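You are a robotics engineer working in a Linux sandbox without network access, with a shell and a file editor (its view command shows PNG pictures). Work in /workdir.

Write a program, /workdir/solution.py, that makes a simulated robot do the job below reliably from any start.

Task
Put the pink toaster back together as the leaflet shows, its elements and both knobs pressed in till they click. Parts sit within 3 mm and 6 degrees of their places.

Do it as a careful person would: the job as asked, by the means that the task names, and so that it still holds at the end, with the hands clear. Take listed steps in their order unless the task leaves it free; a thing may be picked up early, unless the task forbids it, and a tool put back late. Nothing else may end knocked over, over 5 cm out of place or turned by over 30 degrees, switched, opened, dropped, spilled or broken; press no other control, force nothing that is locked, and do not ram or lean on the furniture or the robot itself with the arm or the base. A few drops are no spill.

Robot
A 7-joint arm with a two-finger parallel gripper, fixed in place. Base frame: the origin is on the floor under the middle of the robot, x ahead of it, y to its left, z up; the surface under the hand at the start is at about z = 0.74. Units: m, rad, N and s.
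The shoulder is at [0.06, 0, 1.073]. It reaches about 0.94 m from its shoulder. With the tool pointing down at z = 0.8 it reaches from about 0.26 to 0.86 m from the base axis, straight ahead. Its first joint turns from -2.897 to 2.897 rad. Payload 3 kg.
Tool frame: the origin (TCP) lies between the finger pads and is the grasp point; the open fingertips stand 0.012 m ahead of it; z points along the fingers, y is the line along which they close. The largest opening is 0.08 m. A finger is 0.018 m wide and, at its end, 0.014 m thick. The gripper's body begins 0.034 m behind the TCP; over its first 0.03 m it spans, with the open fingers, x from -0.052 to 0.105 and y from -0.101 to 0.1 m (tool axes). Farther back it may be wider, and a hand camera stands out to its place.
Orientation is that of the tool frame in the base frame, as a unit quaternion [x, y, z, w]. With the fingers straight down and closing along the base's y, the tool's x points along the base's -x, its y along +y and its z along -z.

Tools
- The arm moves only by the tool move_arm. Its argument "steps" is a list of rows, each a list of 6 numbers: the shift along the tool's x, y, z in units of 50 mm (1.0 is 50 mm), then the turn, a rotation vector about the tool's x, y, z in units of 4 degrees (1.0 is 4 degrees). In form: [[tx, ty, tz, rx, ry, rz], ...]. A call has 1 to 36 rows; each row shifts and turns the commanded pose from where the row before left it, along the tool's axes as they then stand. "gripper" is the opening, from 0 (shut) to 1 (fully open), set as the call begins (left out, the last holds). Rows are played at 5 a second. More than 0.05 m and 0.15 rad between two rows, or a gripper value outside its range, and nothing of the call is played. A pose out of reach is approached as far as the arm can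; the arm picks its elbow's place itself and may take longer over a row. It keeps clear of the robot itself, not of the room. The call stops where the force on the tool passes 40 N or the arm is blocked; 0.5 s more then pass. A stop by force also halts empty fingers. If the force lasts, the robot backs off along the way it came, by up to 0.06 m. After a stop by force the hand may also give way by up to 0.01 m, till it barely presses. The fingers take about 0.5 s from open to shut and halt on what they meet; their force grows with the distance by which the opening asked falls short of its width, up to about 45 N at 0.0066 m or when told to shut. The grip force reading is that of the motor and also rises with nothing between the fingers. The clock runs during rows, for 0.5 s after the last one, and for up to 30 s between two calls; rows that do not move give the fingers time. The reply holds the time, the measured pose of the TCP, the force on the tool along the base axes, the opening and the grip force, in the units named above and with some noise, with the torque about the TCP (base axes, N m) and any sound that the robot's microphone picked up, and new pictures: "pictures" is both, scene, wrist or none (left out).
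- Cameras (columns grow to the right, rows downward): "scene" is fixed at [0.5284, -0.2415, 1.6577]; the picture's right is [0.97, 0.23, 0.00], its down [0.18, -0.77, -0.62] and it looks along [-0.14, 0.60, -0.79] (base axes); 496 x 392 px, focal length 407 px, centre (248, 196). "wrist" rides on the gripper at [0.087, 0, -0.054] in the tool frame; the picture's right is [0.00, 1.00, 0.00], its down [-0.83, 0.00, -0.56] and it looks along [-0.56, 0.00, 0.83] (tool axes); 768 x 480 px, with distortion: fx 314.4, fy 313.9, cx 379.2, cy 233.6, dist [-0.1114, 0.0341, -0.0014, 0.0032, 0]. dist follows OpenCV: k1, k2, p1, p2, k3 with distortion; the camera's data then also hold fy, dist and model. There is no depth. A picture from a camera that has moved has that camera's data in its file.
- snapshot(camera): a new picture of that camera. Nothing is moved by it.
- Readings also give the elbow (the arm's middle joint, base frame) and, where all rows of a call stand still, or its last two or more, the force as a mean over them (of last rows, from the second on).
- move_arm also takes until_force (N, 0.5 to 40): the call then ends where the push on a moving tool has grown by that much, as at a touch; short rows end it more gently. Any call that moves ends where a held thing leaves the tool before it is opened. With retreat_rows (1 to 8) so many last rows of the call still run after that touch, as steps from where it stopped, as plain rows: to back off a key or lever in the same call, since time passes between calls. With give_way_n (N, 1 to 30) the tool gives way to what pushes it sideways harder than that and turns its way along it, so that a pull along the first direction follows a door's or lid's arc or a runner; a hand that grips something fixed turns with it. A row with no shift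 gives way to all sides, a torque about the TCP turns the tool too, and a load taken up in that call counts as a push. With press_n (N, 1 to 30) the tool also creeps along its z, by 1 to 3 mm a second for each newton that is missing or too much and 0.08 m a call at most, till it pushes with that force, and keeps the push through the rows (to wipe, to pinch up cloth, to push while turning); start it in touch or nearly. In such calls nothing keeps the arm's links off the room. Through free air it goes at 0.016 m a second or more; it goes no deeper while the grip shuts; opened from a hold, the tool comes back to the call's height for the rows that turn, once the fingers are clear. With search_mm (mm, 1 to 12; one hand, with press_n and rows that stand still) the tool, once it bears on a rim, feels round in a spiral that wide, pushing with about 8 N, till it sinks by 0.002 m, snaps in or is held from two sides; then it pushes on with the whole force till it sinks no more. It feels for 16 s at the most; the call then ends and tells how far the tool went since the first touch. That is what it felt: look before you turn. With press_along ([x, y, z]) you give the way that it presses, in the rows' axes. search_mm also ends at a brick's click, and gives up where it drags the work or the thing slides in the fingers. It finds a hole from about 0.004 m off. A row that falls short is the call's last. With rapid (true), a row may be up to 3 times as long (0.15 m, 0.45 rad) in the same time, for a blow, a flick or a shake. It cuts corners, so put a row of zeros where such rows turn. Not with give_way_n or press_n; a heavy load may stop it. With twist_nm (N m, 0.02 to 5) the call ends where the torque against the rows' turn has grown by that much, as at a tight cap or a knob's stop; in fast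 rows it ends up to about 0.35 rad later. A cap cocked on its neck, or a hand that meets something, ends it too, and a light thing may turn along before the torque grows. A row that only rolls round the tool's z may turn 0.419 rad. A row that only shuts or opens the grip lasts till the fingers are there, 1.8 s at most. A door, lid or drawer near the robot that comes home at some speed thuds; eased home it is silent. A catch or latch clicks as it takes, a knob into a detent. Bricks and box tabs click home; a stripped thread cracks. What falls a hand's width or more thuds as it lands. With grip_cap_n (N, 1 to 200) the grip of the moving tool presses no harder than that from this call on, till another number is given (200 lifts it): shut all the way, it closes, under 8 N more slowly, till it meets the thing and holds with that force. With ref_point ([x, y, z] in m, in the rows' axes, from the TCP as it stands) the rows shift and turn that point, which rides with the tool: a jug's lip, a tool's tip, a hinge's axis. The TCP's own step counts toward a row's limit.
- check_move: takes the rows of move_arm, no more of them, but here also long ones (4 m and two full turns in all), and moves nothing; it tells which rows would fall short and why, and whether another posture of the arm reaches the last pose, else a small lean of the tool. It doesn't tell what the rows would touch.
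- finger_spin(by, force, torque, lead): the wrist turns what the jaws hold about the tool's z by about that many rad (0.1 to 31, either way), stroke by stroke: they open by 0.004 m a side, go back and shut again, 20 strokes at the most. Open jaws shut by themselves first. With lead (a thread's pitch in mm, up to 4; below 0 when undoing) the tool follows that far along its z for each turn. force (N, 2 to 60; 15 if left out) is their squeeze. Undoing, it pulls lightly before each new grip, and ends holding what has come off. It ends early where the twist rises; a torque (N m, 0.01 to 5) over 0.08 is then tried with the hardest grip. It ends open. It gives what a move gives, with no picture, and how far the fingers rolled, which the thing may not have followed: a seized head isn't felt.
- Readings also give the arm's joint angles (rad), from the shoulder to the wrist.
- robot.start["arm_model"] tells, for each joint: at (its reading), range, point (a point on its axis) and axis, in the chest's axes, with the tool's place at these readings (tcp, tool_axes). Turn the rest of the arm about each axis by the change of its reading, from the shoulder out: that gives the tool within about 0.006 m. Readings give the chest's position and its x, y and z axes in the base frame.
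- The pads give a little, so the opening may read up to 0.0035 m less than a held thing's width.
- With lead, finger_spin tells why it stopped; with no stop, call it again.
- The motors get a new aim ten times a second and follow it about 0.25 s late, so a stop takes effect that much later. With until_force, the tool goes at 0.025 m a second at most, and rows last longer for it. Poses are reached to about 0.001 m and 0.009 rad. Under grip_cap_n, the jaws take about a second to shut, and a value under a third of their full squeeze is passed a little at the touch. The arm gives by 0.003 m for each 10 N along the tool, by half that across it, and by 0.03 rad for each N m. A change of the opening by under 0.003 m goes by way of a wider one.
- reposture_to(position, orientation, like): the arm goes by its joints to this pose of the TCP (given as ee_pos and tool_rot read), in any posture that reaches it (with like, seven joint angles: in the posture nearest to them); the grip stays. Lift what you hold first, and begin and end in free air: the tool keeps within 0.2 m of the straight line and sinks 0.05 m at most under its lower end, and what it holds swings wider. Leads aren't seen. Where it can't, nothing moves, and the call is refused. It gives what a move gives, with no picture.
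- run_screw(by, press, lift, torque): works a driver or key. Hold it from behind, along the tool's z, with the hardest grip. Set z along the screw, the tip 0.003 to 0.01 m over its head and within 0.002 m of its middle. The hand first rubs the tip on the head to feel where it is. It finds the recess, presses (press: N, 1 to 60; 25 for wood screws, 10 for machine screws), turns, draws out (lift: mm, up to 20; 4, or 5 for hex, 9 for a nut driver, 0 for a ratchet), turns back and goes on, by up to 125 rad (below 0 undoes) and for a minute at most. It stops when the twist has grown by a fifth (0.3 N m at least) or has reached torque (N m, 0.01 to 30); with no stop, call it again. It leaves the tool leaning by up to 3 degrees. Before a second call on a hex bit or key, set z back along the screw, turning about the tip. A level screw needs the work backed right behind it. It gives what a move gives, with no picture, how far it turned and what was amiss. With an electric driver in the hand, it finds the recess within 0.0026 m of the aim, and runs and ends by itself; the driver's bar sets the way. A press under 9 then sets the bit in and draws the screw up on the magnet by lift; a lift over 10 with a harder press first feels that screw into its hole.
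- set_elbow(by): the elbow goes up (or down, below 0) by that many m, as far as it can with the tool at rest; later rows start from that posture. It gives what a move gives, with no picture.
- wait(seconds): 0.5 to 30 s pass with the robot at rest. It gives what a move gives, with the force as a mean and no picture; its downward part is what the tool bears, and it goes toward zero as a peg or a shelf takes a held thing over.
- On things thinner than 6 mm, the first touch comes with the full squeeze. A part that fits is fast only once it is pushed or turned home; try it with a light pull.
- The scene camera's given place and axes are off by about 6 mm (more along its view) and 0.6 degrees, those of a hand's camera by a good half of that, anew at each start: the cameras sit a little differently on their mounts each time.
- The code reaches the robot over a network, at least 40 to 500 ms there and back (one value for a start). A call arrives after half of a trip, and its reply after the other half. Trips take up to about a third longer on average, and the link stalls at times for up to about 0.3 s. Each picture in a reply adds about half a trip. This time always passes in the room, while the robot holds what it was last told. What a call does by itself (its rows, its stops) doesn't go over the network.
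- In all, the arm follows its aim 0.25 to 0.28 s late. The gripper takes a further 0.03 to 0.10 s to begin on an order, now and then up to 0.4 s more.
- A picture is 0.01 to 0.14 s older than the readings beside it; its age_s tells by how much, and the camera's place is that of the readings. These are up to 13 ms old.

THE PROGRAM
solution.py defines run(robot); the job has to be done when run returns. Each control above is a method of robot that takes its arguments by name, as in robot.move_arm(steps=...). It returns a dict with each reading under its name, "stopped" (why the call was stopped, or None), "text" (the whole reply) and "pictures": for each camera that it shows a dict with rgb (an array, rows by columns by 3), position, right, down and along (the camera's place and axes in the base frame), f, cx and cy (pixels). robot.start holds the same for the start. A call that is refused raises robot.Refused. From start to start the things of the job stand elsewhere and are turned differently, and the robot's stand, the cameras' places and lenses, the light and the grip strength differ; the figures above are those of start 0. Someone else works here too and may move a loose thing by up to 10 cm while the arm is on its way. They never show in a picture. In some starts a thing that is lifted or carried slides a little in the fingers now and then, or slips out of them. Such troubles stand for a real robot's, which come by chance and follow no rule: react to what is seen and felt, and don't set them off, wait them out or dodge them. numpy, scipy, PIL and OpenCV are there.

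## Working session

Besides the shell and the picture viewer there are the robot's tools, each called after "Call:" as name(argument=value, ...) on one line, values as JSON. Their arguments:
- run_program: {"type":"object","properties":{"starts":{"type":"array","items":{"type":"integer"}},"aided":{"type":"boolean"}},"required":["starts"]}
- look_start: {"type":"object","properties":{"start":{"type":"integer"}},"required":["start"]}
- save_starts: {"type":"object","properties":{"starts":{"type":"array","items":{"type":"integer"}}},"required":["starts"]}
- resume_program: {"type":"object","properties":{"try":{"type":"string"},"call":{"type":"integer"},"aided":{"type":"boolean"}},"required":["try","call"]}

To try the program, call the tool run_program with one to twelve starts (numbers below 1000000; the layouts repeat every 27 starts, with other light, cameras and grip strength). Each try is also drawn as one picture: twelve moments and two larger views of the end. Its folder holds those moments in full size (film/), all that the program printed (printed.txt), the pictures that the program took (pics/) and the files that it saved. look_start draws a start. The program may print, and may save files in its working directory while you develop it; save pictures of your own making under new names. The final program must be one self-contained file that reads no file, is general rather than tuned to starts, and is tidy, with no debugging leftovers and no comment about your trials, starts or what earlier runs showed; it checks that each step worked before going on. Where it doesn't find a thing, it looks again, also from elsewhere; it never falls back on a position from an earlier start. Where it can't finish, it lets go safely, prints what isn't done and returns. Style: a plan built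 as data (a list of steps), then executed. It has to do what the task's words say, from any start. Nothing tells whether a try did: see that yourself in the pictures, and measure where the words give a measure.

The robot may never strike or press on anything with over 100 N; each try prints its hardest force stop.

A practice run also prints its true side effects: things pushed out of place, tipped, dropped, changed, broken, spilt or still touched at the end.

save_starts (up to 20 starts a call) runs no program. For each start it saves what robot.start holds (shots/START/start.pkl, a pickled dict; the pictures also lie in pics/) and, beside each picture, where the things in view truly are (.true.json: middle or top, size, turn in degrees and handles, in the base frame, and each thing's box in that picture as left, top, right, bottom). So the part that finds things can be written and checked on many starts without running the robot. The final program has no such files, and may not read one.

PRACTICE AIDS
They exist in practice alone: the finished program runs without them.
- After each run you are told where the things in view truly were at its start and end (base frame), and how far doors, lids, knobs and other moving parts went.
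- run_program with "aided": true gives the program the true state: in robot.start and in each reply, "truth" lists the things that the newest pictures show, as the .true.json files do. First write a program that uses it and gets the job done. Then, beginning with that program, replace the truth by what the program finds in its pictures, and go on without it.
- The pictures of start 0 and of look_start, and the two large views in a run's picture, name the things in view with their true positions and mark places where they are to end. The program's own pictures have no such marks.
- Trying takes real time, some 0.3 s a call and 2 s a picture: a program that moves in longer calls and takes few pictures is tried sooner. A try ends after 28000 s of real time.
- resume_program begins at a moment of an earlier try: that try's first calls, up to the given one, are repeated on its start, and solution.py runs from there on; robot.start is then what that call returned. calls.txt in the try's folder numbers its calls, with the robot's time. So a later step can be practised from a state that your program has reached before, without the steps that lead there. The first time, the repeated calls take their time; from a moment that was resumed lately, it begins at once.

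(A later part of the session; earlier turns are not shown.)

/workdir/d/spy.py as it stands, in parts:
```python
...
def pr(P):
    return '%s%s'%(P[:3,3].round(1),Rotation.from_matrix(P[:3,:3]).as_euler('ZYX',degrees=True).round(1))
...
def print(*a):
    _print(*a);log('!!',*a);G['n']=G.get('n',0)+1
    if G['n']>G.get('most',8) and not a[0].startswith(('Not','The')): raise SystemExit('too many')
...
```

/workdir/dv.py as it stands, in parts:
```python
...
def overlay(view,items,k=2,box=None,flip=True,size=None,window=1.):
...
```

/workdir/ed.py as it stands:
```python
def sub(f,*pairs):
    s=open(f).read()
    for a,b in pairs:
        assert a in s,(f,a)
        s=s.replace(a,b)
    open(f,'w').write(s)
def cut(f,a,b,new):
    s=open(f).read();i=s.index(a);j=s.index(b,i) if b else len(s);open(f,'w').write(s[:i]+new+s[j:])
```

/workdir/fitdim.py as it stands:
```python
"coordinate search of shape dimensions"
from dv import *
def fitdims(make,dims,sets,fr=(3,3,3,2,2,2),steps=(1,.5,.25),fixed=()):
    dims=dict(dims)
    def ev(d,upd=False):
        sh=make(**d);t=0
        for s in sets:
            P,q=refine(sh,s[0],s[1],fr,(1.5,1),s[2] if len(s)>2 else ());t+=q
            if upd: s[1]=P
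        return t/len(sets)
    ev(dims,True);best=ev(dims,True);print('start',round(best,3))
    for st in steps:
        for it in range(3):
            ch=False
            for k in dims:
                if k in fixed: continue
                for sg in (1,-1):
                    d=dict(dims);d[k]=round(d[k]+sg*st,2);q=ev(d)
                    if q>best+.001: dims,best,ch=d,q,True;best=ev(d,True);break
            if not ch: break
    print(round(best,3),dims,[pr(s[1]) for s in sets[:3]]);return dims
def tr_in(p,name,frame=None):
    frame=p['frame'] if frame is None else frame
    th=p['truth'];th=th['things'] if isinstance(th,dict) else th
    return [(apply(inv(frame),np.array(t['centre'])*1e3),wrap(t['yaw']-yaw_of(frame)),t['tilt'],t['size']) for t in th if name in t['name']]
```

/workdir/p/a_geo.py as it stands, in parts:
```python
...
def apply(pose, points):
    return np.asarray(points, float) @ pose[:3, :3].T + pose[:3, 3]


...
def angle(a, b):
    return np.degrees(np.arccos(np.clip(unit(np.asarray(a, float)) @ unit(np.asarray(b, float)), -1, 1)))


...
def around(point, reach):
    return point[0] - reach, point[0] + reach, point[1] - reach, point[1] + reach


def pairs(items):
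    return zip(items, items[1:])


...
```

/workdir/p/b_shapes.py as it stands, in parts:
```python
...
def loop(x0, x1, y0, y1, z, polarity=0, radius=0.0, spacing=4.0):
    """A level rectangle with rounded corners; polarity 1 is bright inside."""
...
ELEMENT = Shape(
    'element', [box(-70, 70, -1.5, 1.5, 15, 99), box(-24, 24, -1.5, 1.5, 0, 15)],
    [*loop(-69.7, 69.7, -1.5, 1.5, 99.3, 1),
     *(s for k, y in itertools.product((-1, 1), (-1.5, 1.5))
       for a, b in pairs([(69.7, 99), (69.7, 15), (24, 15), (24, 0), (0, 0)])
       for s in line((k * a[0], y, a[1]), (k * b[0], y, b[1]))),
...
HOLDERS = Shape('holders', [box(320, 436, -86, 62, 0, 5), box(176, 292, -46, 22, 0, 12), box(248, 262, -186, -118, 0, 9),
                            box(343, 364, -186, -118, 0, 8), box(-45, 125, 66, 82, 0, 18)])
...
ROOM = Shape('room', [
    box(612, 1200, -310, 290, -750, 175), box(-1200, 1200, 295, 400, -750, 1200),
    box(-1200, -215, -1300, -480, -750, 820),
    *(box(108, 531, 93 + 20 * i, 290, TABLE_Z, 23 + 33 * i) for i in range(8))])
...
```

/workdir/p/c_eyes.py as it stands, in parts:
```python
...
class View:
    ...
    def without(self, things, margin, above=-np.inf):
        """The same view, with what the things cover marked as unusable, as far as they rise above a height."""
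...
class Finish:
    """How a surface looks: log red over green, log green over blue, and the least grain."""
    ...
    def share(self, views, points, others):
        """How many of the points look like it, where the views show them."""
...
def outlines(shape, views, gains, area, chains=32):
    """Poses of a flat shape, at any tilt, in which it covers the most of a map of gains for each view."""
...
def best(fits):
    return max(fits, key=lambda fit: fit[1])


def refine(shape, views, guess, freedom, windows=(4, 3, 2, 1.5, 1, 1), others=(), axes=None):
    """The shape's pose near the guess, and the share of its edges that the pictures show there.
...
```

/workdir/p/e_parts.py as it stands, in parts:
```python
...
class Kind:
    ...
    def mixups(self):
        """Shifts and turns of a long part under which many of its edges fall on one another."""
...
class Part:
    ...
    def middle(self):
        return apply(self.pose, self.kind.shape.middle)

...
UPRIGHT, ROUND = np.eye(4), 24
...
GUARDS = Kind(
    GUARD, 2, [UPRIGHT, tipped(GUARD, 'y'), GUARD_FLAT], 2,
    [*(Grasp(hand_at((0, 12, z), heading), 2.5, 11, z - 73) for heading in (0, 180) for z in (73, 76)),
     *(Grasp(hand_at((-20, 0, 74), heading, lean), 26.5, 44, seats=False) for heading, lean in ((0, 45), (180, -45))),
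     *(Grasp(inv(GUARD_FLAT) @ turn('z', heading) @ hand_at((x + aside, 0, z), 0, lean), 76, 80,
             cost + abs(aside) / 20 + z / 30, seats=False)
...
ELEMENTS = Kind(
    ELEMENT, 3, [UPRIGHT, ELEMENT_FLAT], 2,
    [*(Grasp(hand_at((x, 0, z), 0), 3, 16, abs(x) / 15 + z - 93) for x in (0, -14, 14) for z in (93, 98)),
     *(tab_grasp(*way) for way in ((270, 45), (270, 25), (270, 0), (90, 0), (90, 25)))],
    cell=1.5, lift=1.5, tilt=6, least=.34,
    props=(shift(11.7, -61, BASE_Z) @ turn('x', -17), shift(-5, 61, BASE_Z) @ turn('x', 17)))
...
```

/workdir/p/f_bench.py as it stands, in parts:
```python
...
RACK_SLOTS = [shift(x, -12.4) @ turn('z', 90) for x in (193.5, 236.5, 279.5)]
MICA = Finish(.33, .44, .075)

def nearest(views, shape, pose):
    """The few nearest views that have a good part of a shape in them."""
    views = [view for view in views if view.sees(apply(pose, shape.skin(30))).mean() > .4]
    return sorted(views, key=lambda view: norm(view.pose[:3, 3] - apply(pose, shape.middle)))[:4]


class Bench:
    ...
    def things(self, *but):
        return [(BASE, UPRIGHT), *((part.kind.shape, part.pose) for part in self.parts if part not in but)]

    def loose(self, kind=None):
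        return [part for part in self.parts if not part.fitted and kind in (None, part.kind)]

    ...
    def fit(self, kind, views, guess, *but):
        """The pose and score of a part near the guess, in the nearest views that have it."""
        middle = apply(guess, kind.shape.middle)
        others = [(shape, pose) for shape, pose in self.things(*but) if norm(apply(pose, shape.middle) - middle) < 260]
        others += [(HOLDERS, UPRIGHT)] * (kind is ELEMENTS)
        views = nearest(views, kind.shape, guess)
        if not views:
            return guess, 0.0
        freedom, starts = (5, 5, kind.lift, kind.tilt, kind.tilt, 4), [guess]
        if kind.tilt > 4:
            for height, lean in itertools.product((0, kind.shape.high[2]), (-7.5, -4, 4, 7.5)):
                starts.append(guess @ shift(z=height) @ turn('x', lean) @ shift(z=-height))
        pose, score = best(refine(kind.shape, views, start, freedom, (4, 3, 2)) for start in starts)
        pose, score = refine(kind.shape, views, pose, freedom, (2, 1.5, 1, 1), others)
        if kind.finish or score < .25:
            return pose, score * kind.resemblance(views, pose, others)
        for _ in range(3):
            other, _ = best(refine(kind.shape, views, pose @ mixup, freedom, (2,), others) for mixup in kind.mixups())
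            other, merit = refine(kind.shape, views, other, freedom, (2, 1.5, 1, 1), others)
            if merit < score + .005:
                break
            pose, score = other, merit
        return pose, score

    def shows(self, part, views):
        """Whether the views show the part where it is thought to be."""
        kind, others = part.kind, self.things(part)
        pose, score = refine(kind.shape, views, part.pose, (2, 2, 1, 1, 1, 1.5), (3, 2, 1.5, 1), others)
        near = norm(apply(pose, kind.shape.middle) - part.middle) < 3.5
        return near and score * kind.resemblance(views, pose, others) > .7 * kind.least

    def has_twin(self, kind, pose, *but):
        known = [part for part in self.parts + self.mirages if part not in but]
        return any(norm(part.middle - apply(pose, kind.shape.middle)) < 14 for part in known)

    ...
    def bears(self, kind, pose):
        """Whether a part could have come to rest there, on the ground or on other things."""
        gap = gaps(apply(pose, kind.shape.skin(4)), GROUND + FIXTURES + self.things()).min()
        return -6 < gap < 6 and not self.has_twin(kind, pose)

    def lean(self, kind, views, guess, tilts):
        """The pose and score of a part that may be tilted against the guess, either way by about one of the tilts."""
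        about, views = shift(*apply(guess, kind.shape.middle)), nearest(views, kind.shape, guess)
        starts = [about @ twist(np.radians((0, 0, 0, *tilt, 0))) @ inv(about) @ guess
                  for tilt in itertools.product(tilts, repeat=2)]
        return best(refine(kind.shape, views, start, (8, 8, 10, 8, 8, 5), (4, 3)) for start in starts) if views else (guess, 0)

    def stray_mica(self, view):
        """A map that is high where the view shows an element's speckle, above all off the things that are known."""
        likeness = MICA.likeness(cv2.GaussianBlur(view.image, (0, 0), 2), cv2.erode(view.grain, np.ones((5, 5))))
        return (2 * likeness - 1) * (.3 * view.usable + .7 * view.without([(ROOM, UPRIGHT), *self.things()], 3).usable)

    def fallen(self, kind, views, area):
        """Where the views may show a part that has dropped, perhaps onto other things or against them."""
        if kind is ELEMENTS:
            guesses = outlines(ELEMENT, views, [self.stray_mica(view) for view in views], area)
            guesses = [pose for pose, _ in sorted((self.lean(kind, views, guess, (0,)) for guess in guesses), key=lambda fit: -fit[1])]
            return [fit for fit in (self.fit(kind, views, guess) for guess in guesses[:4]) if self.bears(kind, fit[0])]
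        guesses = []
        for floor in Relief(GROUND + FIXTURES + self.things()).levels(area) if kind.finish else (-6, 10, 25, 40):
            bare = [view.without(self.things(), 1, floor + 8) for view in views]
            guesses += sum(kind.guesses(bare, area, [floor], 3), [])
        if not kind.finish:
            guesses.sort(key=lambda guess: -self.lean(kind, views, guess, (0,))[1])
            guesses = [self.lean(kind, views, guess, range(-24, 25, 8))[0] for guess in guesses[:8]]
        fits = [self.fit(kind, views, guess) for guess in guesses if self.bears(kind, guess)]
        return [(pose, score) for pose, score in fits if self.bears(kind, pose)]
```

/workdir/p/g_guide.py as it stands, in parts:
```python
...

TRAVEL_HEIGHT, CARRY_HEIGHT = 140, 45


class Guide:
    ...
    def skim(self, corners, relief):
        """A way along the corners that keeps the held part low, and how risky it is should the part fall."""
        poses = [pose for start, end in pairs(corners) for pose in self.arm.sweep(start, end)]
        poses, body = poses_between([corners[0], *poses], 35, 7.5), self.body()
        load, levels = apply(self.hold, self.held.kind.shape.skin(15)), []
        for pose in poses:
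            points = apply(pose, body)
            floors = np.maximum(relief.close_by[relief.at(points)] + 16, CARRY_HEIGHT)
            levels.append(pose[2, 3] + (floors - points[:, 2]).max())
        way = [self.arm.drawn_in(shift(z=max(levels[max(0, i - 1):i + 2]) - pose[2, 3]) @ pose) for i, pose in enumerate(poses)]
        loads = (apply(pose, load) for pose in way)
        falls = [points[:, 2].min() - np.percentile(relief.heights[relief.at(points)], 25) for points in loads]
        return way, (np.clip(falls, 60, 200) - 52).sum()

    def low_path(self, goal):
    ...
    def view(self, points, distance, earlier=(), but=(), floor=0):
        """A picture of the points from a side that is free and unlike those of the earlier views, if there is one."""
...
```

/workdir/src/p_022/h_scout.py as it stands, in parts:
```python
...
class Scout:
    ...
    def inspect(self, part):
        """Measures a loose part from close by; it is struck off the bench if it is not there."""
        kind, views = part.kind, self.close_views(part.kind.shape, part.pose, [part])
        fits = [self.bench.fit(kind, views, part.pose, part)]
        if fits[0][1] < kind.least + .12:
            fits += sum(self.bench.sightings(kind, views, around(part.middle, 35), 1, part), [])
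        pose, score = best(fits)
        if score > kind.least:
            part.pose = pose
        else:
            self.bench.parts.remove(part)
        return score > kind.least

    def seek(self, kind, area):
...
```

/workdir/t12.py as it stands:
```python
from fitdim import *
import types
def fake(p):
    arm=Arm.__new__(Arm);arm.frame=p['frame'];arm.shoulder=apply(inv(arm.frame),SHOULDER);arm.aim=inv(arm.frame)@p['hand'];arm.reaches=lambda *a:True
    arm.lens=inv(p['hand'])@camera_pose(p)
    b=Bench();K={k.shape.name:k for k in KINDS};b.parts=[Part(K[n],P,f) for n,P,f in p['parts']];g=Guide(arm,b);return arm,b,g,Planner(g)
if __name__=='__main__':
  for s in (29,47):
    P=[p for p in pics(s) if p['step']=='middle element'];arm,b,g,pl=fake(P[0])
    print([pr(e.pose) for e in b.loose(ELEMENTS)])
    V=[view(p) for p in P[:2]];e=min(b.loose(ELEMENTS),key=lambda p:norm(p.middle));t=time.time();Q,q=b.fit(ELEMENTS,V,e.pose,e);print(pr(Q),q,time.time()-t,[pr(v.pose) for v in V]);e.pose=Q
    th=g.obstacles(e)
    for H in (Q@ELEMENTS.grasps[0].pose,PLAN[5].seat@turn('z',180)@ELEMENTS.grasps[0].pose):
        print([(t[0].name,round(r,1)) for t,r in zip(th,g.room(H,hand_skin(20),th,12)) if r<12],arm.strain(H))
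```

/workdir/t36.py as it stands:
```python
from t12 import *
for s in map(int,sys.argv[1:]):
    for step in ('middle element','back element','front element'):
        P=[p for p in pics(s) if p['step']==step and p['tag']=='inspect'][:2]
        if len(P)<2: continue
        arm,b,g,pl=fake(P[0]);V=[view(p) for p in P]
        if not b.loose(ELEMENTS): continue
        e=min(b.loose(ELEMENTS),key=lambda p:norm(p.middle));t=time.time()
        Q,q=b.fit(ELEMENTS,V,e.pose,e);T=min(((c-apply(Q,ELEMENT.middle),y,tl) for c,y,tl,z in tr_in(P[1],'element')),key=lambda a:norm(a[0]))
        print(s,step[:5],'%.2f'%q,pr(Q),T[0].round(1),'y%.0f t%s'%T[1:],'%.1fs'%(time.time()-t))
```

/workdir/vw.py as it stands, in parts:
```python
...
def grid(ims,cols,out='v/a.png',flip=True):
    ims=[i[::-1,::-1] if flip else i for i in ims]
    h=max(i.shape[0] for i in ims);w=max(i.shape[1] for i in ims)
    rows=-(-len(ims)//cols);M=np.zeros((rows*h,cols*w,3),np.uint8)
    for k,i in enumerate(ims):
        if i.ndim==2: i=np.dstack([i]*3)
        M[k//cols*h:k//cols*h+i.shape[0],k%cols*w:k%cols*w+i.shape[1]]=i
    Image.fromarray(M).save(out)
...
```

View /workdir/v/a.png

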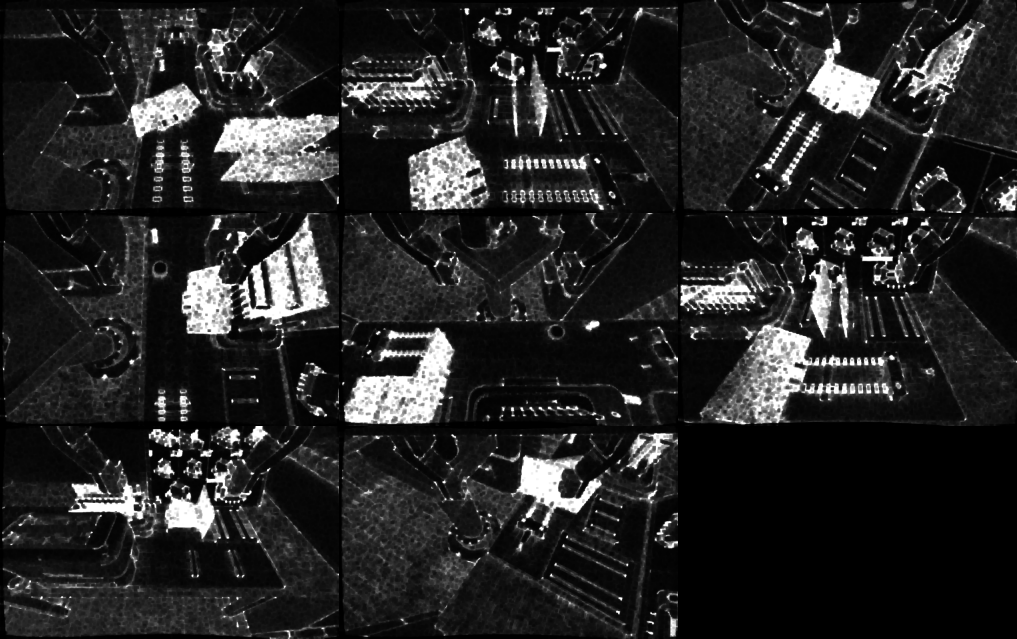

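```bash
cd /workdir && export OMP_NUM_THREADS=1 && cat > e1.py <<'E'
from ed import *
cut('p/f_bench.py','    def stray_mica','        guesses = []\n        for floor','''    def speckle(self, view, busy):
        """A map that is high where the view is as grainy as an element and low where it is not, off the busy kinds."""
        known = [(ROOM, UPRIGHT), *((part.kind.shape, part.pose) for part in self.parts if part.kind in busy)]
        likeness = (cv2.erode(view.grain, np.ones((5, 5))) / MICA_GRAIN).clip(0, 1) ** 2
        return (2 * likeness - 1) * view.without(known, 3).usable

    def fallen(self, kind, views, area):
        """Where the views may show a part that has dropped, perhaps onto other things or against them."""
        if kind is ELEMENTS:
            fits = []
            for busy in ((ELEMENTS, GUARDS), (ELEMENTS,)):
                guesses = outlines(ELEMENT, views, [self.speckle(view, busy) for view in views], area)
                rough = sorted((self.lean(kind, views, guess, (0,)) for guess in guesses), key=lambda fit: -fit[1])
                fits += [self.fit(kind, views, guess) for guess in [*guesses[:2], *(pose for pose, _ in rough[:3])]]
            return [(pose, score) for pose, score in fits if self.bears(kind, pose)]
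''')
sub('p/f_bench.py',("MICA = Finish(.33, .44, .075)","MICA_GRAIN = .058"))
sub('p/h_scout.py',("""        if score > kind.least:
            part.pose = pose
        else:
            self.bench.parts.remove(part)
        return score > kind.least
""","""        if score <= kind.least or self.bench.has_twin(kind, pose, part):
            self.bench.parts.remove(part)
            return False
        part.pose = pose
        return True
"""))
E
python e1.py; cat > t35.py <<'E'
"fallen element offline: t35.py START FIRST N X Y ..."
from t12 import *
cv2.setNumThreads(1)
A=list(map(int,sys.argv[1:]));ims=[]
for s,k,n,x,y in zip(*[iter(A)]*5):
    P=[pic(s,i) for i in range(k,k+n)];arm,b,g,pl=fake(P[0]);V=[view(p) for p in P];area=around((x,y),150)
    if s==468: b.parts.remove(min(b.loose(ELEMENTS),key=lambda p:p.middle[2])) if k>40 else 0
    t=time.time();F=sorted(b.fallen(ELEMENTS,V,area),key=lambda f:-f[1])
    T=[t for p in P for t in tr_in(p,'element') if t[0][2]>-50 and all(norm(t[0]-q.middle)>9 for q in b.parts if q.kind is ELEMENTS)][0];print(s,k,'true',T[0].round(),'y%.0f t%d'%T[1:3],'%.1fs'%(time.time()-t),
      ' | '.join('%.2f %s t%.0f'%(q,(apply(R,ELEMENT.middle)-T[0]).round(),angle(R[:3,2],(0,0,1))) for R,q in F[:6]))
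E
grep -h -e FORCED -e FALLEN -e 'PIC.*cover' runs/024_start483/log.txt | awk '/FORCED/{print} /PIC/{printf "%s ",$3} /FALLEN/{print ""}' | cut -c1-120
(python t35.py 461 32 8 161 -126 468 43 10 90 -150 478 65 6 31 -124 450 71 5 120 20 > /tmp/a.txt 2>&1 & python t35.py 478 34 8 193 -68 478 50 7 11 -22 468 28 7 178 -124 461 80 6 280 -149 > /tmp/b.txt 2>&1; wait; cat /tmp/a.txt /tmp/b.txt)
```

```text
7 8 9 10 11 12 13 14 15 16 17 18 FORCED ('middle element', 'element') 5 27 [193.4 -124.9 45.5][89.7 0. 0.1]
33 34 35 36 37 38 39 
FORCED ('back element', 'element') 8 29 [240.9 -150.9 55.2][102.6 -0.1 -0. ]
48 49 50 51 52 53 54 55 
FORCED ('front element', 'element') 13 24 [98.4 -121.9 56.7][148.5 -14.7 42.6]
69 70 71 72 73 74 75 76 77 
461 32 true [ 141. -169.   13.] y112 t96 19.0s 0.46 [ 0. -0.  0.] t96 | 0.46 [ 0. -0.  0.] t96 | 0.46 [ 0. -0.  0.] t96 | 0.46 [ 0. -0.  0.] t96 | 0.46 [ 0. -0.  0.] t96 | 0.46 [ 0. -0.  0.] t96
468 43 true [ 132. -129.   17.] y91 t90 25.8s 0.45 [-7.  0. -1.] t91 | 0.45 [-7.  0. -1.] t91 | 0.44 [-7. -0. -1.] t90 | 0.44 [-7. -0. -1.] t90 | 0.44 [-7.  0. -2.] t88 | 0.44 [-7.  0. -2.] t88
478 65 true [ 35. -82.  23.] y177 t63 14.2s 0.47 [ 0. -0.  1.] t63 | 0.47 [ 0. -0.  1.] t63 | 0.47 [ 0. -0.  1.] t63 | 0.47 [ 0. -0.  1.] t63 | 0.47 [ 0. -0.  1.] t63 | 0.47 [ 0. -0.  1.] t63
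450 71 true [224.  27.  13.] y88 t90 19.2s 0.54 [ 7.  1. -1.] t90 | 0.54 [ 7.  1. -1.] t90 | 0.54 [ 7.  1. -1.] t90 | 0.54 [ 7.  1. -1.] t90 | 0.53 [ 7.  1. -1.] t90 | 0.53 [ 7.  1. -1.] t90
478 34 true [194. -81.  54.] y90 t15 16.0s 0.45 [-1. -0.  0.] t15 | 0.45 [-1. -0.  0.] t15 | 0.45 [-1. -0.  0.] t15 | 0.45 [-1. -0.  0.] t15 | 0.45 [-1. -0.  0.] t15 | 0.45 [-1. -0.  0.] t15
478 50 true [ 10. -23. 143.] y-180 t0 17.4s 0.49 [-0. -0. -1.] t0 | 0.49 [-0. -0. -1.] t0 | 0.49 [-0. -0. -1.] t0 | 0.49 [-0. -0. -1.] t0 | 0.49 [-0. -0. -1.] t0 | 0.49 [-0. -0. -1.] t0
468 28 true [ 132. -129.   17.] y91 t90 16.0s 0.52 [-0. -0.  0.] t89 | 0.52 [-0. -0.  0.] t89 | 0.52 [-0. -0.  0.] t89 | 0.52 [-0. -0.  0.] t89 | 0.52 [-0. -0.  0.] t89 | 0.52 [-0. -0.  0.] t89
461 80 true [ 141. -170.   13.] y112 t96 15.3s 0.48 [ 0.  0. -0.] t96 | 0.48 [ 0.  0. -0.] t96 | 0.48 [ 0.  0. -0.] t96 | 0.48 [ 0.  0. -0.] t96 | 0.47 [138.  21.  49.] t0 | 0.47 [138.  21.  49.] t0
```

```bash
cd /workdir && export OMP_NUM_THREADS=1 && cat > t41.py <<'E'
from t12 import *
cv2.setNumThreads(1);ims=[]
for s,k,n,x,y in ((468,43,10,90,-150),(450,71,5,120,20)):
    P=[pic(s,i) for i in range(k,k+n)];arm,b,g,pl=fake(P[0]);V=[view(p) for p in P];area=around((x,y),150)
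    if s==468: b.parts.remove(min(b.loose(ELEMENTS),key=lambda p:p.middle[2]))
    Q,q=best(b.fallen(ELEMENTS,V,area));W=nearest(V,ELEMENT,Q);o=b.things()+[(HOLDERS,UPRIGHT)];fr=(5,5,1.5,6,6,4);print(pr(Q),q)
    R=[(refine(ELEMENT,W,Q@m,fr,(2,),o)[1],*refine(ELEMENT,W,Q@m,fr,(2,1.5,1,1),o),i) for i,m in enumerate(ELEMENTS.mixups())]
    for q1,R_,q2,i in sorted(R,key=lambda r:-r[2])[:8]: print(i,'%.2f %.2f'%(q1,q2),apply(R_,ELEMENT.middle).round(),R_[:3,2].round(2))
    ims+=[overlay(v,[(ELEMENT,Q)],2,size=(260,200)) for v in W[:2]]
grid(ims,2,flip=False)
E
python t41.py
```

```text
[ 174.2 -128.4   17.2] rv[-88.7  12.   90.6] 0.44536529185327045
12 0.44 0.45 [ 125. -129.   17.] [-1.   -0.02 -0.01]
22 0.40 0.43 [ 125. -140.   14.] [-1.   -0.02 -0.01]
11 0.42 0.43 [ 132. -129.   17.] [-1.   -0.02 -0.01]
17 0.42 0.43 [ 125. -137.   15.] [-1.   -0.02 -0.03]
13 0.41 0.41 [ 118. -130.   17.] [-1.   -0.02 -0.02]
23 0.37 0.41 [ 118. -140.   14.] [-1.   -0.02 -0.01]
18 0.40 0.41 [ 118. -137.   16.] [-1.   -0.02 -0.03]
16 0.40 0.41 [ 132. -137.   16.] [-1.   -0.02 -0.03]
[181.6  29.7  12.7] rv[-91.8  -5.8 -90.3] 0.5361135647545949
12 0.53 0.53 [231.  28.  12.] [ 1.   -0.03 -0.01]
22 0.45 0.51 [231.  20.  13.] [ 1.   -0.03  0.  ]
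11 0.50 0.51 [224.  28.  12.] [ 1.   -0.03  0.  ]
17 0.49 0.51 [231.  22.  13.] [ 1.   -0.03 -0.  ]
7 0.50 0.50 [231.  34.  12.] [ 1.   -0.03 -0.01]
21 0.43 0.49 [224.  20.  13.] [ 1.   -0.03  0.  ]
16 0.48 0.49 [224.  21.  13.] [ 1.   -0.03  0.  ]
6 0.48 0.49 [224.  34.  12.] [ 1.   -0.03  0.  ]
```

View /workdir/v/a.png

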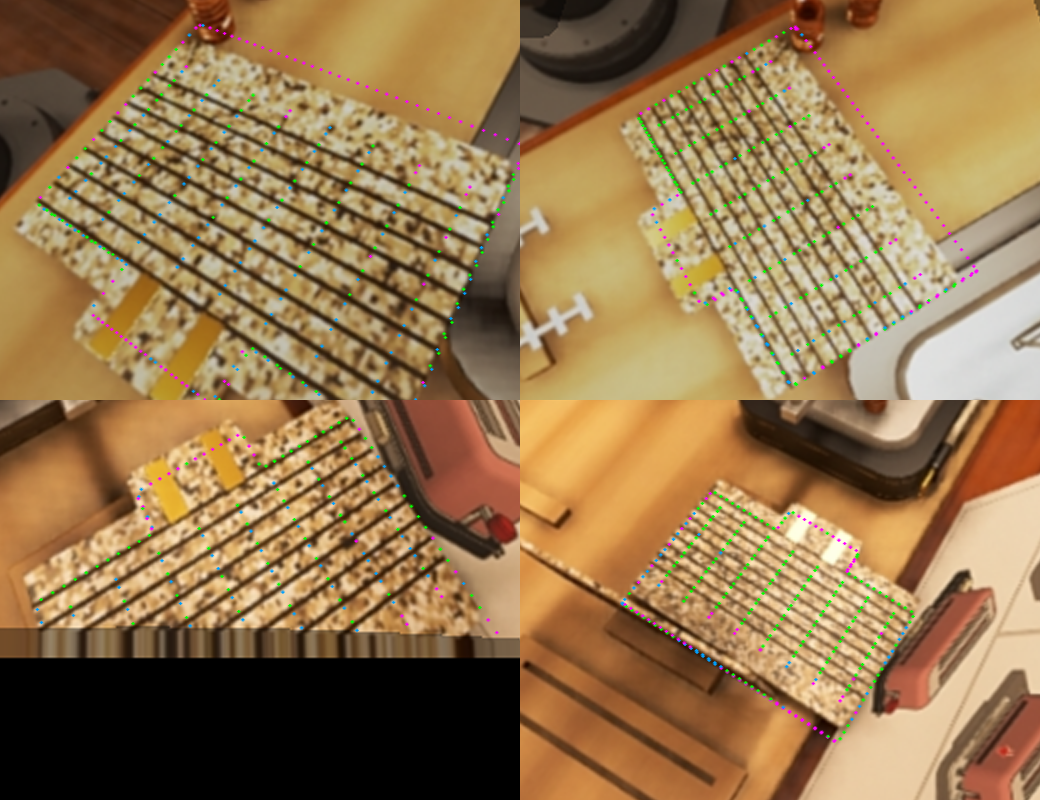

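```bash
cd /workdir && export OMP_NUM_THREADS=1 && cat > e1.py <<'E'
from ed import *
cut('p/f_bench.py','        for _ in range(3):\n            other, _','    def shows','''
        def merit(fit):
            return fit[1] * (MICA.share(views, apply(fit[0], ELEMENT_RIM), others) if kind is ELEMENTS else 1)

        for _ in range(3):
            other, _ = max((refine(kind.shape, views, pose @ mixup, freedom, (2,), others) for mixup in kind.mixups()), key=merit)
            other = refine(kind.shape, views, other, freedom, (2, 1.5, 1, 1), others)
            if merit(other) < merit((pose, score)) + .005:
                break
            pose, score = other
        return pose, score

''')
sub('p/f_bench.py',("MICA_GRAIN = .058","MICA = Finish(.2, .3, .06)\nELEMENT_RIM = np.array([(x, 0, z) for x, z, *_ in loop(-68, 68, 17, 97, 0)])"),("MICA_GRAIN","MICA.grain"))
E
python e1.py; (python t35.py 461 32 8 161 -126 468 43 10 90 -150 478 65 6 31 -124 450 71 5 120 20 > /tmp/a.txt 2>&1 & (python t35.py 478 34 8 193 -68 478 50 7 11 -22; python t36.py 452 450 439 457) > /tmp/b.txt 2>&1; wait; cat /tmp/a.txt /tmp/b.txt | cut -c1-150)
```

```text
461 32 true [ 141. -169.   13.] y112 t96 17.9s 0.46 [ 0. -0.  0.] t96 | 0.46 [ 0. -0.  0.] t96 | 0.46 [ 0. -0.  0.] t96 | 0.46 [ 0. -0.  0.] t96 | 0.4
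468 43 true [ 132. -129.   17.] y91 t90 33.6s 0.43 [ 0.  0. -0.] t91 | 0.43 [ 0.  0. -0.] t91 | 0.43 [ 0.  0. -0.] t91 | 0.43 [ 0.  0. -0.] t91 | 0.43
478 65 true [ 35. -82.  23.] y177 t63 16.5s 0.47 [ 0. -0.  1.] t63 | 0.47 [ 0. -0.  1.] t63 | 0.47 [ 0. -0.  1.] t63 | 0.47 [ 0. -0.  1.] t63 | 0.47 [
450 71 true [224.  27.  13.] y88 t90 22.9s 0.54 [ 7.  1. -1.] t90 | 0.54 [ 7.  1. -1.] t90
478 34 true [194. -81.  54.] y90 t15 18.1s 0.45 [-1. -0.  0.] t15 | 0.45 [-1. -0.  0.] t15 | 0.45 [-1. -0.  0.] t15 | 0.45 [-1. -0.  0.] t15 | 0.45 [-
478 50 true [ 10. -23. 143.] y-180 t0 19.4s 0.49 [-0. -0. -1.] t0 | 0.49 [-0. -0. -1.] t0 | 0.49 [-0. -0. -1.] t0 | 0.49 [-0. -0. -1.] t0 | 0.49 [-0. 
452 middl 0.52 [194.3 -12.2  -0.1] rv[90.  -0.1 -7.6] [ 0.4 -0.6  0.3] y90 t8 0.6s
452 back  0.51 [237.5 -12.   -0.2] rv[90.  -0.1 -7.6] [-0.3 -0.8  0.4] y90 t8 0.6s
452 front 0.35 [268.3  -9.1  -0.2] rv[89.7 -0.9 -0.3] [ 5.8 -2.2 -0.1] y90 t8 0.6s
450 middl 0.57 [194.7 -12.1  -0.2] rv[89.9 -0.  -7.6] [0.2 0.2 0.2] y90 t8 0.6s
450 back  0.55 [237.6 -11.8  -0. ] rv[90.  -0.  -7.5] [ 0.4 -0.8  0.1] y90 t8 0.6s
439 middl 0.48 [194.2 -12.4  -0.1] rv[89.9 -0.2 -7.6] [ 0.4 -0.5  0.4] y90 t8 0.6s
439 back  0.46 [237.3 -12.3   0.2] rv[90.  -0.1 -7.5] [ 0.3 -0.   0.1] y90 t8 0.6s
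439 front 0.48 [280.4 -12.4  -0.1] rv[89.9 -0.4 -7.7] [ 0.5 -0.4  0.3] y90 t8 0.5s
457 middl 0.46 [194.1 -12.2   0.3] rv[90.  -0.2 -7.4] [-0.1 -0.5  0.2] y90 t8 0.6s
457 back  0.44 [236.9 -11.9  -0.3] rv[90.  -0.1 -7.4] [ 0.3 -1.6  0.7] y90 t8 0.6s
457 front 0.45 [280.1 -11.9   0.2] rv[89.9 -0.4 -7.5] [ 0.3 -0.7  0.3] y90 t8 0.5s
```

```bash
cd /workdir && export OMP_NUM_THREADS=1 && cat > e1.py <<'E'
from ed import *
sub('p/b_shapes.py',("for a, b in pairs([(69.7, 99), (69.7, 15), (24, 15), (24, 0), (0, 0)])","for a, b in (((69.7, 99), (69.7, 15)), ((24, 15), (24, 0)), ((24, 0), (0, 0)))"))
E
python e1.py; (python t35.py 461 32 8 161 -126 468 43 10 90 -150 478 65 6 31 -124 450 71 5 120 20 > /tmp/a.txt 2>&1 & (python t35.py 478 34 8 193 -68 478 50 7 11 -22; python t36.py 452 450 439 457) > /tmp/b.txt 2>&1; wait; cat /tmp/a.txt /tmp/b.txt | cut -c1-110)
```

```text
461 32 true [ 141. -169.   13.] y112 t96 19.3s 0.49 [ 0. -0.  0.] t96 | 0.49 [ 0. -0.  0.] t96 | 0.49 [ 0. -0.
468 43 true [ 132. -129.   17.] y91 t90 30.6s 0.46 [ 0.  0. -0.] t90 | 0.46 [ 0.  0. -0.] t90 | 0.46 [ 0.  0. 
478 65 true [ 35. -82.  23.] y177 t63 15.4s 0.49 [ 0. -0.  1.] t63 | 0.49 [ 0. -0.  1.] t63 | 0.49 [ 0. -0.  1
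450 71 true [224.  27.  13.] y88 t90 15.4s 0.55 [-0.  1. -1.] t90 | 0.55 [-0.  1. -1.] t90
478 34 true [194. -81.  54.] y90 t15 17.7s 0.44 [-1. -0.  0.] t15 | 0.44 [-1. -0.  0.] t15 | 0.44 [-1. -0.  0.
478 50 true [ 10. -23. 143.] y-180 t0 20.2s 0.49 [-0. -0. -1.] t0 | 0.49 [-0. -0. -1.] t0 | 0.49 [-0. -0. -1.]
452 middl 0.51 [194.3 -12.2  -0.2] rv[90.  -0.  -7.6] [ 0.4 -0.6  0.3] y90 t8 0.7s
452 back  0.49 [237.4 -12.   -0.2] rv[90.  -0.1 -7.5] [-0.3 -0.8  0.3] y90 t8 0.6s
452 front 0.34 [269.5 -10.1  -0.2] rv[89.7 -0.7 -1.1] [ 5.1 -1.5 -0.1] y90 t8 0.6s
450 middl 0.56 [194.4 -12.   -0.1] rv[89.9 -0.1 -7.4] [0.3 0.2 0.1] y90 t8 0.6s
450 back  0.54 [237.4 -11.7  -0. ] rv[90.  -0.  -7.4] [ 0.5 -0.8  0. ] y90 t8 0.6s
439 middl 0.47 [194.1 -12.4  -0.1] rv[89.9 -0.2 -7.5] [ 0.4 -0.5  0.4] y90 t8 0.6s
439 back  0.46 [237.2 -12.3   0.2] rv[90.  -0.1 -7.4] [ 0.4 -0.   0. ] y90 t8 0.6s
439 front 0.48 [280.3 -12.4   0. ] rv[89.8 -0.4 -7.6] [ 0.5 -0.4  0.2] y90 t8 0.5s
457 middl 0.44 [194.2 -12.3   0.3] rv[90.  -0.1 -7.4] [-0.1 -0.4  0.2] y90 t8 0.6s
457 back  0.42 [236.8 -11.9  -0.3] rv[90.  -0.1 -7.3] [ 0.3 -1.5  0.7] y90 t8 0.6s
457 front 0.44 [280.  -11.9   0.2] rv[89.9 -0.4 -7.4] [ 0.3 -0.7  0.2] y90 t8 0.5s
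```

```bash
cd /workdir && export OMP_NUM_THREADS=1 && cat > e1.py <<'E'
from ed import *
sub('p/g_guide.py',
("""        loads = (apply(pose, load) for pose in way)
""","""        loads = [apply(pose, load) for pose in way]
"""),
("""        return way, (np.clip(falls, 60, 200) - 52).sum()
""","""        return way, (np.clip(falls, 60, 200) - 52).sum() + sum(max(0, EDGE_ZONE - points[:, 1].mean()) for points in loads)
"""),
("TRAVEL_HEIGHT, CARRY_HEIGHT = 140, 45\n","TRAVEL_HEIGHT, CARRY_HEIGHT = 140, 45\nEDGE_ZONE = -130  # in front of this, what drops may go over the table's edge\n"))
E
python e1.py; ./build.sh; R=1 python t17.py 19 2>&1 | cut -c1-220; cp -r p src/p_025; ./build.sh d/spy.py; python -c "import solution"
```

```text
   spring 0.1s 14 -158,-20,61 -132,-16,61 -106,-12,57 -80,-7,57 -54,-3,68 -28,1,80 -2,5,80 24,9,80 51,13,132 77,18,132 103,22,133 103,22,133
   spring 0.1s 13 -132,-191,45 -106,-172,45 -80,-153,45 -54,-134,45 -28,-115,45 -2,-97,70 24,-78,70 50,-59,116 76,-40,132 102,-21,133 102,-21,133
   carriage 0.1s 18 353,-169,45 353,-150,45 353,-150,45 322,-150,45 290,-150,45 259,-150,45 227,-150,45 196,-150,45 164,-150,45 133,-150,45 102,-150,54 102,-117,132 102,-84,132 102,-51,132 102,-18,133 102,-18,133
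   guard 0.1s 37 355,-13,45 355,-125,45 355,-125,45 355,-125,45 355,-125,45 321,-125,45 185,-125,45 50,-125,45 16,-30,103
   guard 0.2s 40 513,1,45 513,-125,45 458,-125,45 384,-125,45 310,-125,45 237,-125,114 163,-125,115 89,-125,54 16,-125,54 16,-33,95
   element 0.1s 27 190,-27,45 190,-92,45 190,-125,45 166,-125,45 143,-125,45 120,-125,45 94,-125,45 67,-125,45 39,-125,45 26,-94,54 26,-31,122 26,-0,122
   element 0.1s 30 233,-12,45 233,-68,45 233,-125,45 215,-125,45 178,-125,45 141,-125,45 107,-125,45 75,-125,45 43,-125,45 12,-125,45 12,-58,122 12,9,145 12,42,122
   element 0.1s 28 276,-12,45 276,-68,45 276,-125,45 254,-125,45 210,-125,45 166,-125,45 125,-125,45 87,-125,45 49,-125,45 12,-125,45 12,-70,122 12,-42,122
   shell 0.1s 24 -302,6,45 -302,-60,45 -302,-125,45 -272,-125,45 -211,-125,46 -150,-125,54 -89,-125,54 -28,-125,54 34,-125,145 34,-62,145 34,0,145
   dial 0.1s 9 -46,-178,122 -77,-177,122 -109,-176,45 -140,-175,45 -140,-175,25
   tray 0.1s 27 -274,-132,45 -274,-146,45 -274,-161,45 -274,-179,45 -274,-193,45 -274,-202,45 -175,-202,46 -76,-202,46 23,-202,46
   knob 0.1s 20 -293,94,46 -263,88,46 -232,81,88 -202,75,114 -172,69,138 -142,62,140 -111,56,174 -81,50,176 -51,43,176 -21,37,176 10,30,176 40,24,177 70,18,177 100,11,177 131,5,177 161,-1,177 161,-1,165
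   dial 0.1s 11 -144,-179,45 -140,-157,45 -136,-135,45 -132,-113,46 -128,-91,46 -124,-69,57 -120,-47,164 -116,-25,164 -116,-25,160
19 9s PARK dial [ -46 -178   19] h167 l-25>[-140 -175   19] h180 l-25
```

Call:
run_program(starts=[503,506,508,501,486,487,500,512,491,498], aided=true)

```text
start 503: the program ran to its end; ended at 993 s after 519 calls; force stops 0; side effects: none; picture: runs/025_start503/film.png
truly, at the start (base frame, m): copper spring middle [0.155, 0.445, 0.767], turned -59.0 degrees; bread carriage middle [0.429, 0.101, 0.773], turned -45.0 degrees; wire guard middle [0.548, 0.18, 0.79], turned 45.0 degrees; wire guard middle [0.598, 0.131, 0.79], turned 45.0 degrees; pink toaster shell middle [0.098, 0.656, 0.817], turned -45.0 degrees; crumb tray middle [-0.015, 0.574, 0.762], turned 45.0 degrees; heating element middle [0.44, 0.288, 0.801], turned 45.0 degrees; heating element middle [0.47, 0.258, 0.801], turned 45.0 degrees; heating element middle [0.501, 0.227, 0.801], turned 45.0 degrees; red lever knob middle [0.141, 0.34, 0.762], turned -58.0 degrees; cream dial middle [0.029, 0.455, 0.761], turned -116.0 degrees; toaster leaflet middle [0.672, 0.339, 0.873], turned -45.0 degrees; toaster parts board middle [0.274, 0.38, 0.754], turned -45.0 degrees; toaster base middle [0.309, 0.426, 0.81], turned -45.0 degrees
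truly, at the end (base frame, m): copper spring middle [0.371, 0.344, 0.805], turned 67.0 degrees; bread carriage middle [0.359, 0.386, 0.832], turned -45.0 degrees; wire guard middle [0.34, 0.435, 0.82], turned 135.0 degrees; wire guard middle [0.31, 0.405, 0.82], turned 135.0 degrees; pink toaster shell middle [0.331, 0.414, 0.847], turned -45.0 degrees; crumb tray middle [0.316, 0.4, 0.77], turned -45.0 degrees; heating element middle [0.322, 0.423, 0.832], turned 135.0 degrees; heating element middle [0.352, 0.453, 0.832], turned 135.0 degrees; heating element middle [0.292, 0.394, 0.832], turned 135.0 degrees; cream dial middle [0.22, 0.494, 0.791], turned -26.0 degrees; toaster base middle [0.31, 0.426, 0.81], turned -45.0 degrees; toaster parts board middle [0.274, 0.38, 0.754], turned -45.0 degrees
truly, parts that move: pink mailer front wall turns from 90 (shut) to 0 (open) degrees: -0.5 at the start, -0.5 to -0.5 on the way, -0.5 at the end; pink mailer left front ear turns from 90 (shut) to 0 (open) degrees: -0.1 at the start, -0.1 to -0.1 on the way, -0.1 at the end; pink mailer right front ear turns from 90 (shut) to 0 (open) degrees: 0.3 at the start, 0.3 to 0.3 on the way, 0.3 at the end
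lever knob: the knob is not where it was
The toaster is together.

start 506: the program did not end by itself; ended at 129 s after 63 calls; force stops 0; side effects: none; picture: runs/025_start506/film.png
truly, at the start (base frame, m): copper spring middle [0.226, 0.585, 0.767], turned -164.0 degrees; copper spring middle [0.265, 0.608, 0.755], turned 172.0 degrees; bread carriage middle [0.429, 0.101, 0.773], turned -45.0 degrees; wire guard middle [0.548, 0.18, 0.79], turned 45.0 degrees; wire guard middle [0.653, 0.033, 0.753], turned 178.0 degrees; pink toaster shell middle [0.098, 0.656, 0.817], turned -45.0 degrees; crumb tray middle [-0.015, 0.574, 0.762], turned 45.0 degrees; heating element middle [0.44, 0.288, 0.801], turned 45.0 degrees; heating element middle [0.47, 0.258, 0.801], turned 45.0 degrees; heating element middle [0.501, 0.227, 0.801], turned 45.0 degrees; red lever knob middle [0.329, 0.23, 0.762], turned -66.0 degrees; cream dial middle [0.106, 0.462, 0.761], turned -71.0 degrees; toaster base middle [0.309, 0.426, 0.81], turned -45.0 degrees; toaster parts board middle [0.274, 0.38, 0.754], turned -45.0 degrees
truly, at the end (base frame, m): copper spring middle [0.226, 0.585, 0.767], turned -164.0 degrees; copper spring middle [0.265, 0.608, 0.755], turned 172.0 degrees; bread carriage middle [0.429, 0.101, 0.773], turned -45.0 degrees; wire guard middle [0.548, 0.18, 0.79], turned 45.0 degrees; wire guard middle [0.653, 0.033, 0.753], turned 178.0 degrees; pink toaster shell middle [0.088, 0.685, 0.817], turned -46.0 degrees; crumb tray middle [-0.015, 0.574, 0.762], turned 45.0 degrees; heating element middle [0.44, 0.288, 0.801], turned 45.0 degrees; heating element middle [0.47, 0.258, 0.801], turned 45.0 degrees; heating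 element middle [0.501, 0.227, 0.801], turned 45.0 degrees; red lever knob middle [0.329, 0.23, 0.762], turned -66.0 degrees; cream dial middle [0.106, 0.462, 0.761], turned -71.0 degrees; toaster leaflet middle [0.672, 0.339, 0.873], turned -45.0 degrees; toaster parts board middle [0.274, 0.38, 0.754], turned -45.0 degrees; toaster base middle [0.309, 0.426, 0.81], turned -45.0 degrees

start 508: the simulator could not run this start; take another

start 501: the simulator could not run this start; take another

start 486: the program ran to its end; ended at 1874 s after 885 calls; force stops 0; side effects: none; picture: runs/025_start486/film.png
truly, at the start (base frame, m): copper spring middle [0.284, 0.753, 0.755], turned 110.0 degrees; copper spring middle [0.214, 0.562, 0.767], turned 152.0 degrees; bread carriage middle [0.5, 0.172, 0.773], turned -45.0 degrees; wire guard middle [0.619, 0.251, 0.79], turned 45.0 degrees; wire guard middle [0.727, 0.146, 0.778], turned 78.0 degrees; pink toaster shell middle [0.168, 0.727, 0.817], turned -45.0 degrees; crumb tray middle [0.055, 0.645, 0.762], turned 45.0 degrees; heating element middle [0.511, 0.359, 0.801], turned 45.0 degrees; heating element middle [0.541, 0.329, 0.801], turned 45.0 degrees; heating element middle [0.572, 0.298, 0.801], turned 45.0 degrees; red lever knob middle [0.331, 0.705, 0.753], turned -19.0 degrees; cream dial middle [0.212, 0.411, 0.761], turned 27.0 degrees
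truly, at the end (base frame, m): copper spring middle [0.442, 0.415, 0.805], turned -99.0 degrees; bread carriage middle [0.429, 0.457, 0.832], turned -45.0 degrees; wire guard middle [0.41, 0.506, 0.82], turned 135.0 degrees; wire guard middle [0.381, 0.477, 0.82], turned 135.0 degrees; pink toaster shell middle [0.332, 0.335, 0.817], turned -45.0 degrees; crumb tray middle [0.055, 0.645, 0.762], turned 45.0 degrees; heating element middle [0.393, 0.494, 0.832], turned 135.0 degrees; heating element middle [0.423, 0.524, 0.832], turned 135.0 degrees; heating element middle [0.151, 0.809, 0.753], turned -45.0 degrees; red lever knob middle [0.331, 0.705, 0.753], turned -19.0 degrees; cream dial middle [0.212, 0.411, 0.761], turned 27.0 degrees; toaster base middle [0.38, 0.497, 0.81], turned -45.0 degrees; toaster parts board middle [0.345, 0.45, 0.754], turned -45.0 degrees
truly, parts that move: top dresser drawer slides from 0 (shut) to 475 (open) mm: 0 at the start, 0 to 0 on the way, 0 at the end
back element: the element does not go in
back element: the element slipped out of the fingers
front element: the element slipped out of the fingers
front element: the element slipped out of the fingers
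front element: the element slipped out of the fingers
EXC

start 487: the simulator could not run this start; take another

start 500: the simulator could not run this start; take another

start 512: the program ran to its end; ended at 1420 s after 616 calls; force stops 0; side effects: none; picture: runs/025_start512/film.png
truly, at the start (base frame, m): copper spring middle [0.423, 0.411, 0.767], turned 52.0 degrees; copper spring middle [0.606, 0.413, 0.767], turned 142.0 degrees; bread carriage middle [0.475, -0.082, 0.773], turned -90.0 degrees; wire guard middle [0.615, -0.11, 0.79], turned 0.0 degrees; wire guard middle [0.531, -0.267, 0.753], turned -14.0 degrees; pink toaster shell middle [0.633, 0.545, 0.817], turned -90.0 degrees; crumb tray middle [0.495, 0.567, 0.762], turned 0.0 degrees; heating element middle [0.615, 0.043, 0.801], turned 0.0 degrees; heating element middle [0.615, 0.0, 0.801], turned 0.0 degrees; heating element middle [0.615, -0.043, 0.801], turned 0.0 degrees; red lever knob middle [0.426, 0.269, 0.762], turned 165.0 degrees; cream dial middle [0.527, 0.4, 0.761], turned -90.0 degrees; toaster parts board middle [0.562, 0.225, 0.754], turned -90.0 degrees; toaster base middle [0.62, 0.233, 0.81], turned -90.0 degrees
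truly, at the end (base frame, m): bread carriage middle [0.627, 0.17, 0.832], turned -90.0 degrees; wire guard middle [0.648, 0.218, 0.82], turned 90.0 degrees; wire guard middle [0.606, 0.218, 0.82], turned 90.0 degrees; pink toaster shell middle [0.627, 0.209, 0.847], turned -90.0 degrees; crumb tray middle [0.606, 0.21, 0.77], turned -90.0 degrees; heating element middle [0.627, 0.222, 0.832], turned 90.0 degrees; heating element middle [0.669, 0.222, 0.832], turned 90.0 degrees; heating element middle [0.585, 0.222, 0.832], turned 90.0 degrees; red lever knob middle [0.627, 0.078, 0.847], turned -17.0 degrees; cream dial middle [0.605, 0.344, 0.791], turned -150.0 degrees; toaster base middle [0.62, 0.232, 0.81], turned -90.0 degrees; toaster parts board middle [0.562, 0.225, 0.754], turned -90.0 degrees
truly, parts that move: top dresser drawer slides from 0 (shut) to 475 (open) mm: 0 at the start, 0 to 0 on the way, 0 at the end; pink mailer front wall turns from 90 (shut) to 0 (open) degrees: -0.3 at the start, -0.3 to -0.3 on the way, -0.3 at the end; pink mailer left front ear turns from 90 (shut) to 0 (open) degrees: 0.8 at the start, 0.8 to 0.8 on the way, 0.8 at the end
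The toaster is together.

start 491: the simulator could not run this start; take another

start 498: the program ran to its end; ended at 1591 s after 812 calls; force stops 0; side effects: none; picture: runs/025_start498/film.png
truly, at the start (base frame, m): copper spring middle [0.159, 0.588, 0.767], turned 147.0 degrees; copper spring middle [0.191, 0.604, 0.767], turned -71.0 degrees; bread carriage middle [0.429, 0.172, 0.773], turned -45.0 degrees; wire guard middle [0.548, 0.251, 0.79], turned 45.0 degrees; wire guard middle [0.577, 0.058, 0.753], turned 35.0 degrees; pink toaster shell middle [0.098, 0.727, 0.817], turned -45.0 degrees; crumb tray middle [-0.015, 0.645, 0.762], turned 45.0 degrees; heating element middle [0.44, 0.359, 0.801], turned 45.0 degrees; heating element middle [0.47, 0.329, 0.801], turned 45.0 degrees; heating element middle [0.501, 0.298, 0.801], turned 45.0 degrees; red lever knob middle [0.168, 0.405, 0.762], turned -55.0 degrees; cream dial middle [0.091, 0.481, 0.761], turned -136.0 degrees; toaster base middle [0.309, 0.497, 0.81], turned -45.0 degrees; toaster parts board middle [0.274, 0.45, 0.754], turned -45.0 degrees
truly, at the end (base frame, m): bread carriage middle [0.359, 0.458, 0.832], turned -45.0 degrees; wire guard middle [0.34, 0.506, 0.82], turned 135.0 degrees; wire guard middle [0.31, 0.476, 0.82], turned 135.0 degrees; pink toaster shell middle [0.33, 0.485, 0.847], turned -45.0 degrees; crumb tray middle [0.315, 0.471, 0.77], turned -45.0 degrees; heating element middle [0.322, 0.494, 0.832], turned 135.0 degrees; heating element middle [0.352, 0.524, 0.832], turned 135.0 degrees; red lever knob middle [0.424, 0.393, 0.847], turned 94.0 degrees; cream dial middle [0.22, 0.565, 0.791], turned -107.0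 degrees; toaster base middle [0.31, 0.497, 0.81], turned -45.0 degrees; toaster parts board middle [0.274, 0.45, 0.754], turned -45.0 degrees
truly, parts that move: pink mailer front wall turns from 90 (shut) to 0 (open) degrees: -0.1 at the start, -0.1 to 0.2 on the way, 0.1 at the end; top dresser drawer slides from 0 (shut) to 475 (open) mm: 0 at the start, 0 to 0 on the way, 0 at the end; pink mailer left front ear turns from 90 (shut) to 0 (open) degrees: 0.2 at the start, 0.2 to 0.2 on the way, 0.2 at the end
crumb tray: the tray does not go in
The toaster is together.
```

```bash
cd /workdir; free -m; uptime; df -h /workdir /tmp | tail -2; du -sh runs; ls runs/025_start506 | head; tail -4 runs/025_start506/log.txt | cut -c1-200; tail -3 runs/025_start506/calls.txt | cut -c1-200; for s in 503 486 512 498; do grep END runs/025_start$s/log.txt; done; ls runs | grep 025; ps aux --sort=-%cpu | head -5 | cut -c1-160
```

```text
               total        used        free      shared  buff/cache   available
Mem:            3991         287        3794          13          66        3703
Swap:              0           0           0
 04:41:05 up 11:57,  0 users,  load average: 0.00, 0.09, 0.58
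/dev/vda        252G  8.6G   73G  11% /
/dev/vda        252G  8.6G   73G  11% /
7.1G	runs
calls.txt
film
film.png
log.txt
pics
printed.txt
solution.py
v001.pkl
v002.pkl
v003.pkl
59 t123 travel<view [263.5 -13.9 205.7] h180 l-24 e[1.1 -1.7 1.7] F[0 0 0] w80.1 q[1.1 -0. -0.5 2.4 -0.6 0.7 -1.3] b36
60 PIC 19 inspect
62 t128 travel<view [309.2 -68.5 189.6] h120 l6 e[-0.4 0.6 -0.6] F[0 0 0] w80.1 q[0.9 -0.1 -0.6 2.6 0. 0.6 -1. ] b35
63 PIC 20 inspect
61 124.4 s check_move
62 128.1 s move_arm
63 128.5 s snapshot
END cpu 187 wall 1960 MB 529
END cpu 302 wall 3302 MB 967
END cpu 219 wall 2459 MB 739
END cpu 284 wall 2817 MB 485
025_start486
025_start487
025_start491
025_start498
025_start500
025_start501
025_start503
025_start506
025_start508
025_start512
USER       PID %CPU %MEM    VSZ   RSS TTY      STAT START   TIME COMMAND
root         1  0.8  0.3  68992 13972 ?        S<Ll Dec21   6:04 /process_api --firecracker-init --addr 0.0.0.0:2024 --max-ws-buffer-size 32768 --block-local-co
root        41  0.4  0.0      0     0 ?        SN   Dec21   3:20 [khugepaged]
root        48  0.3  0.0      0     0 ?        S    Dec21   2:44 [kswapd0]
```

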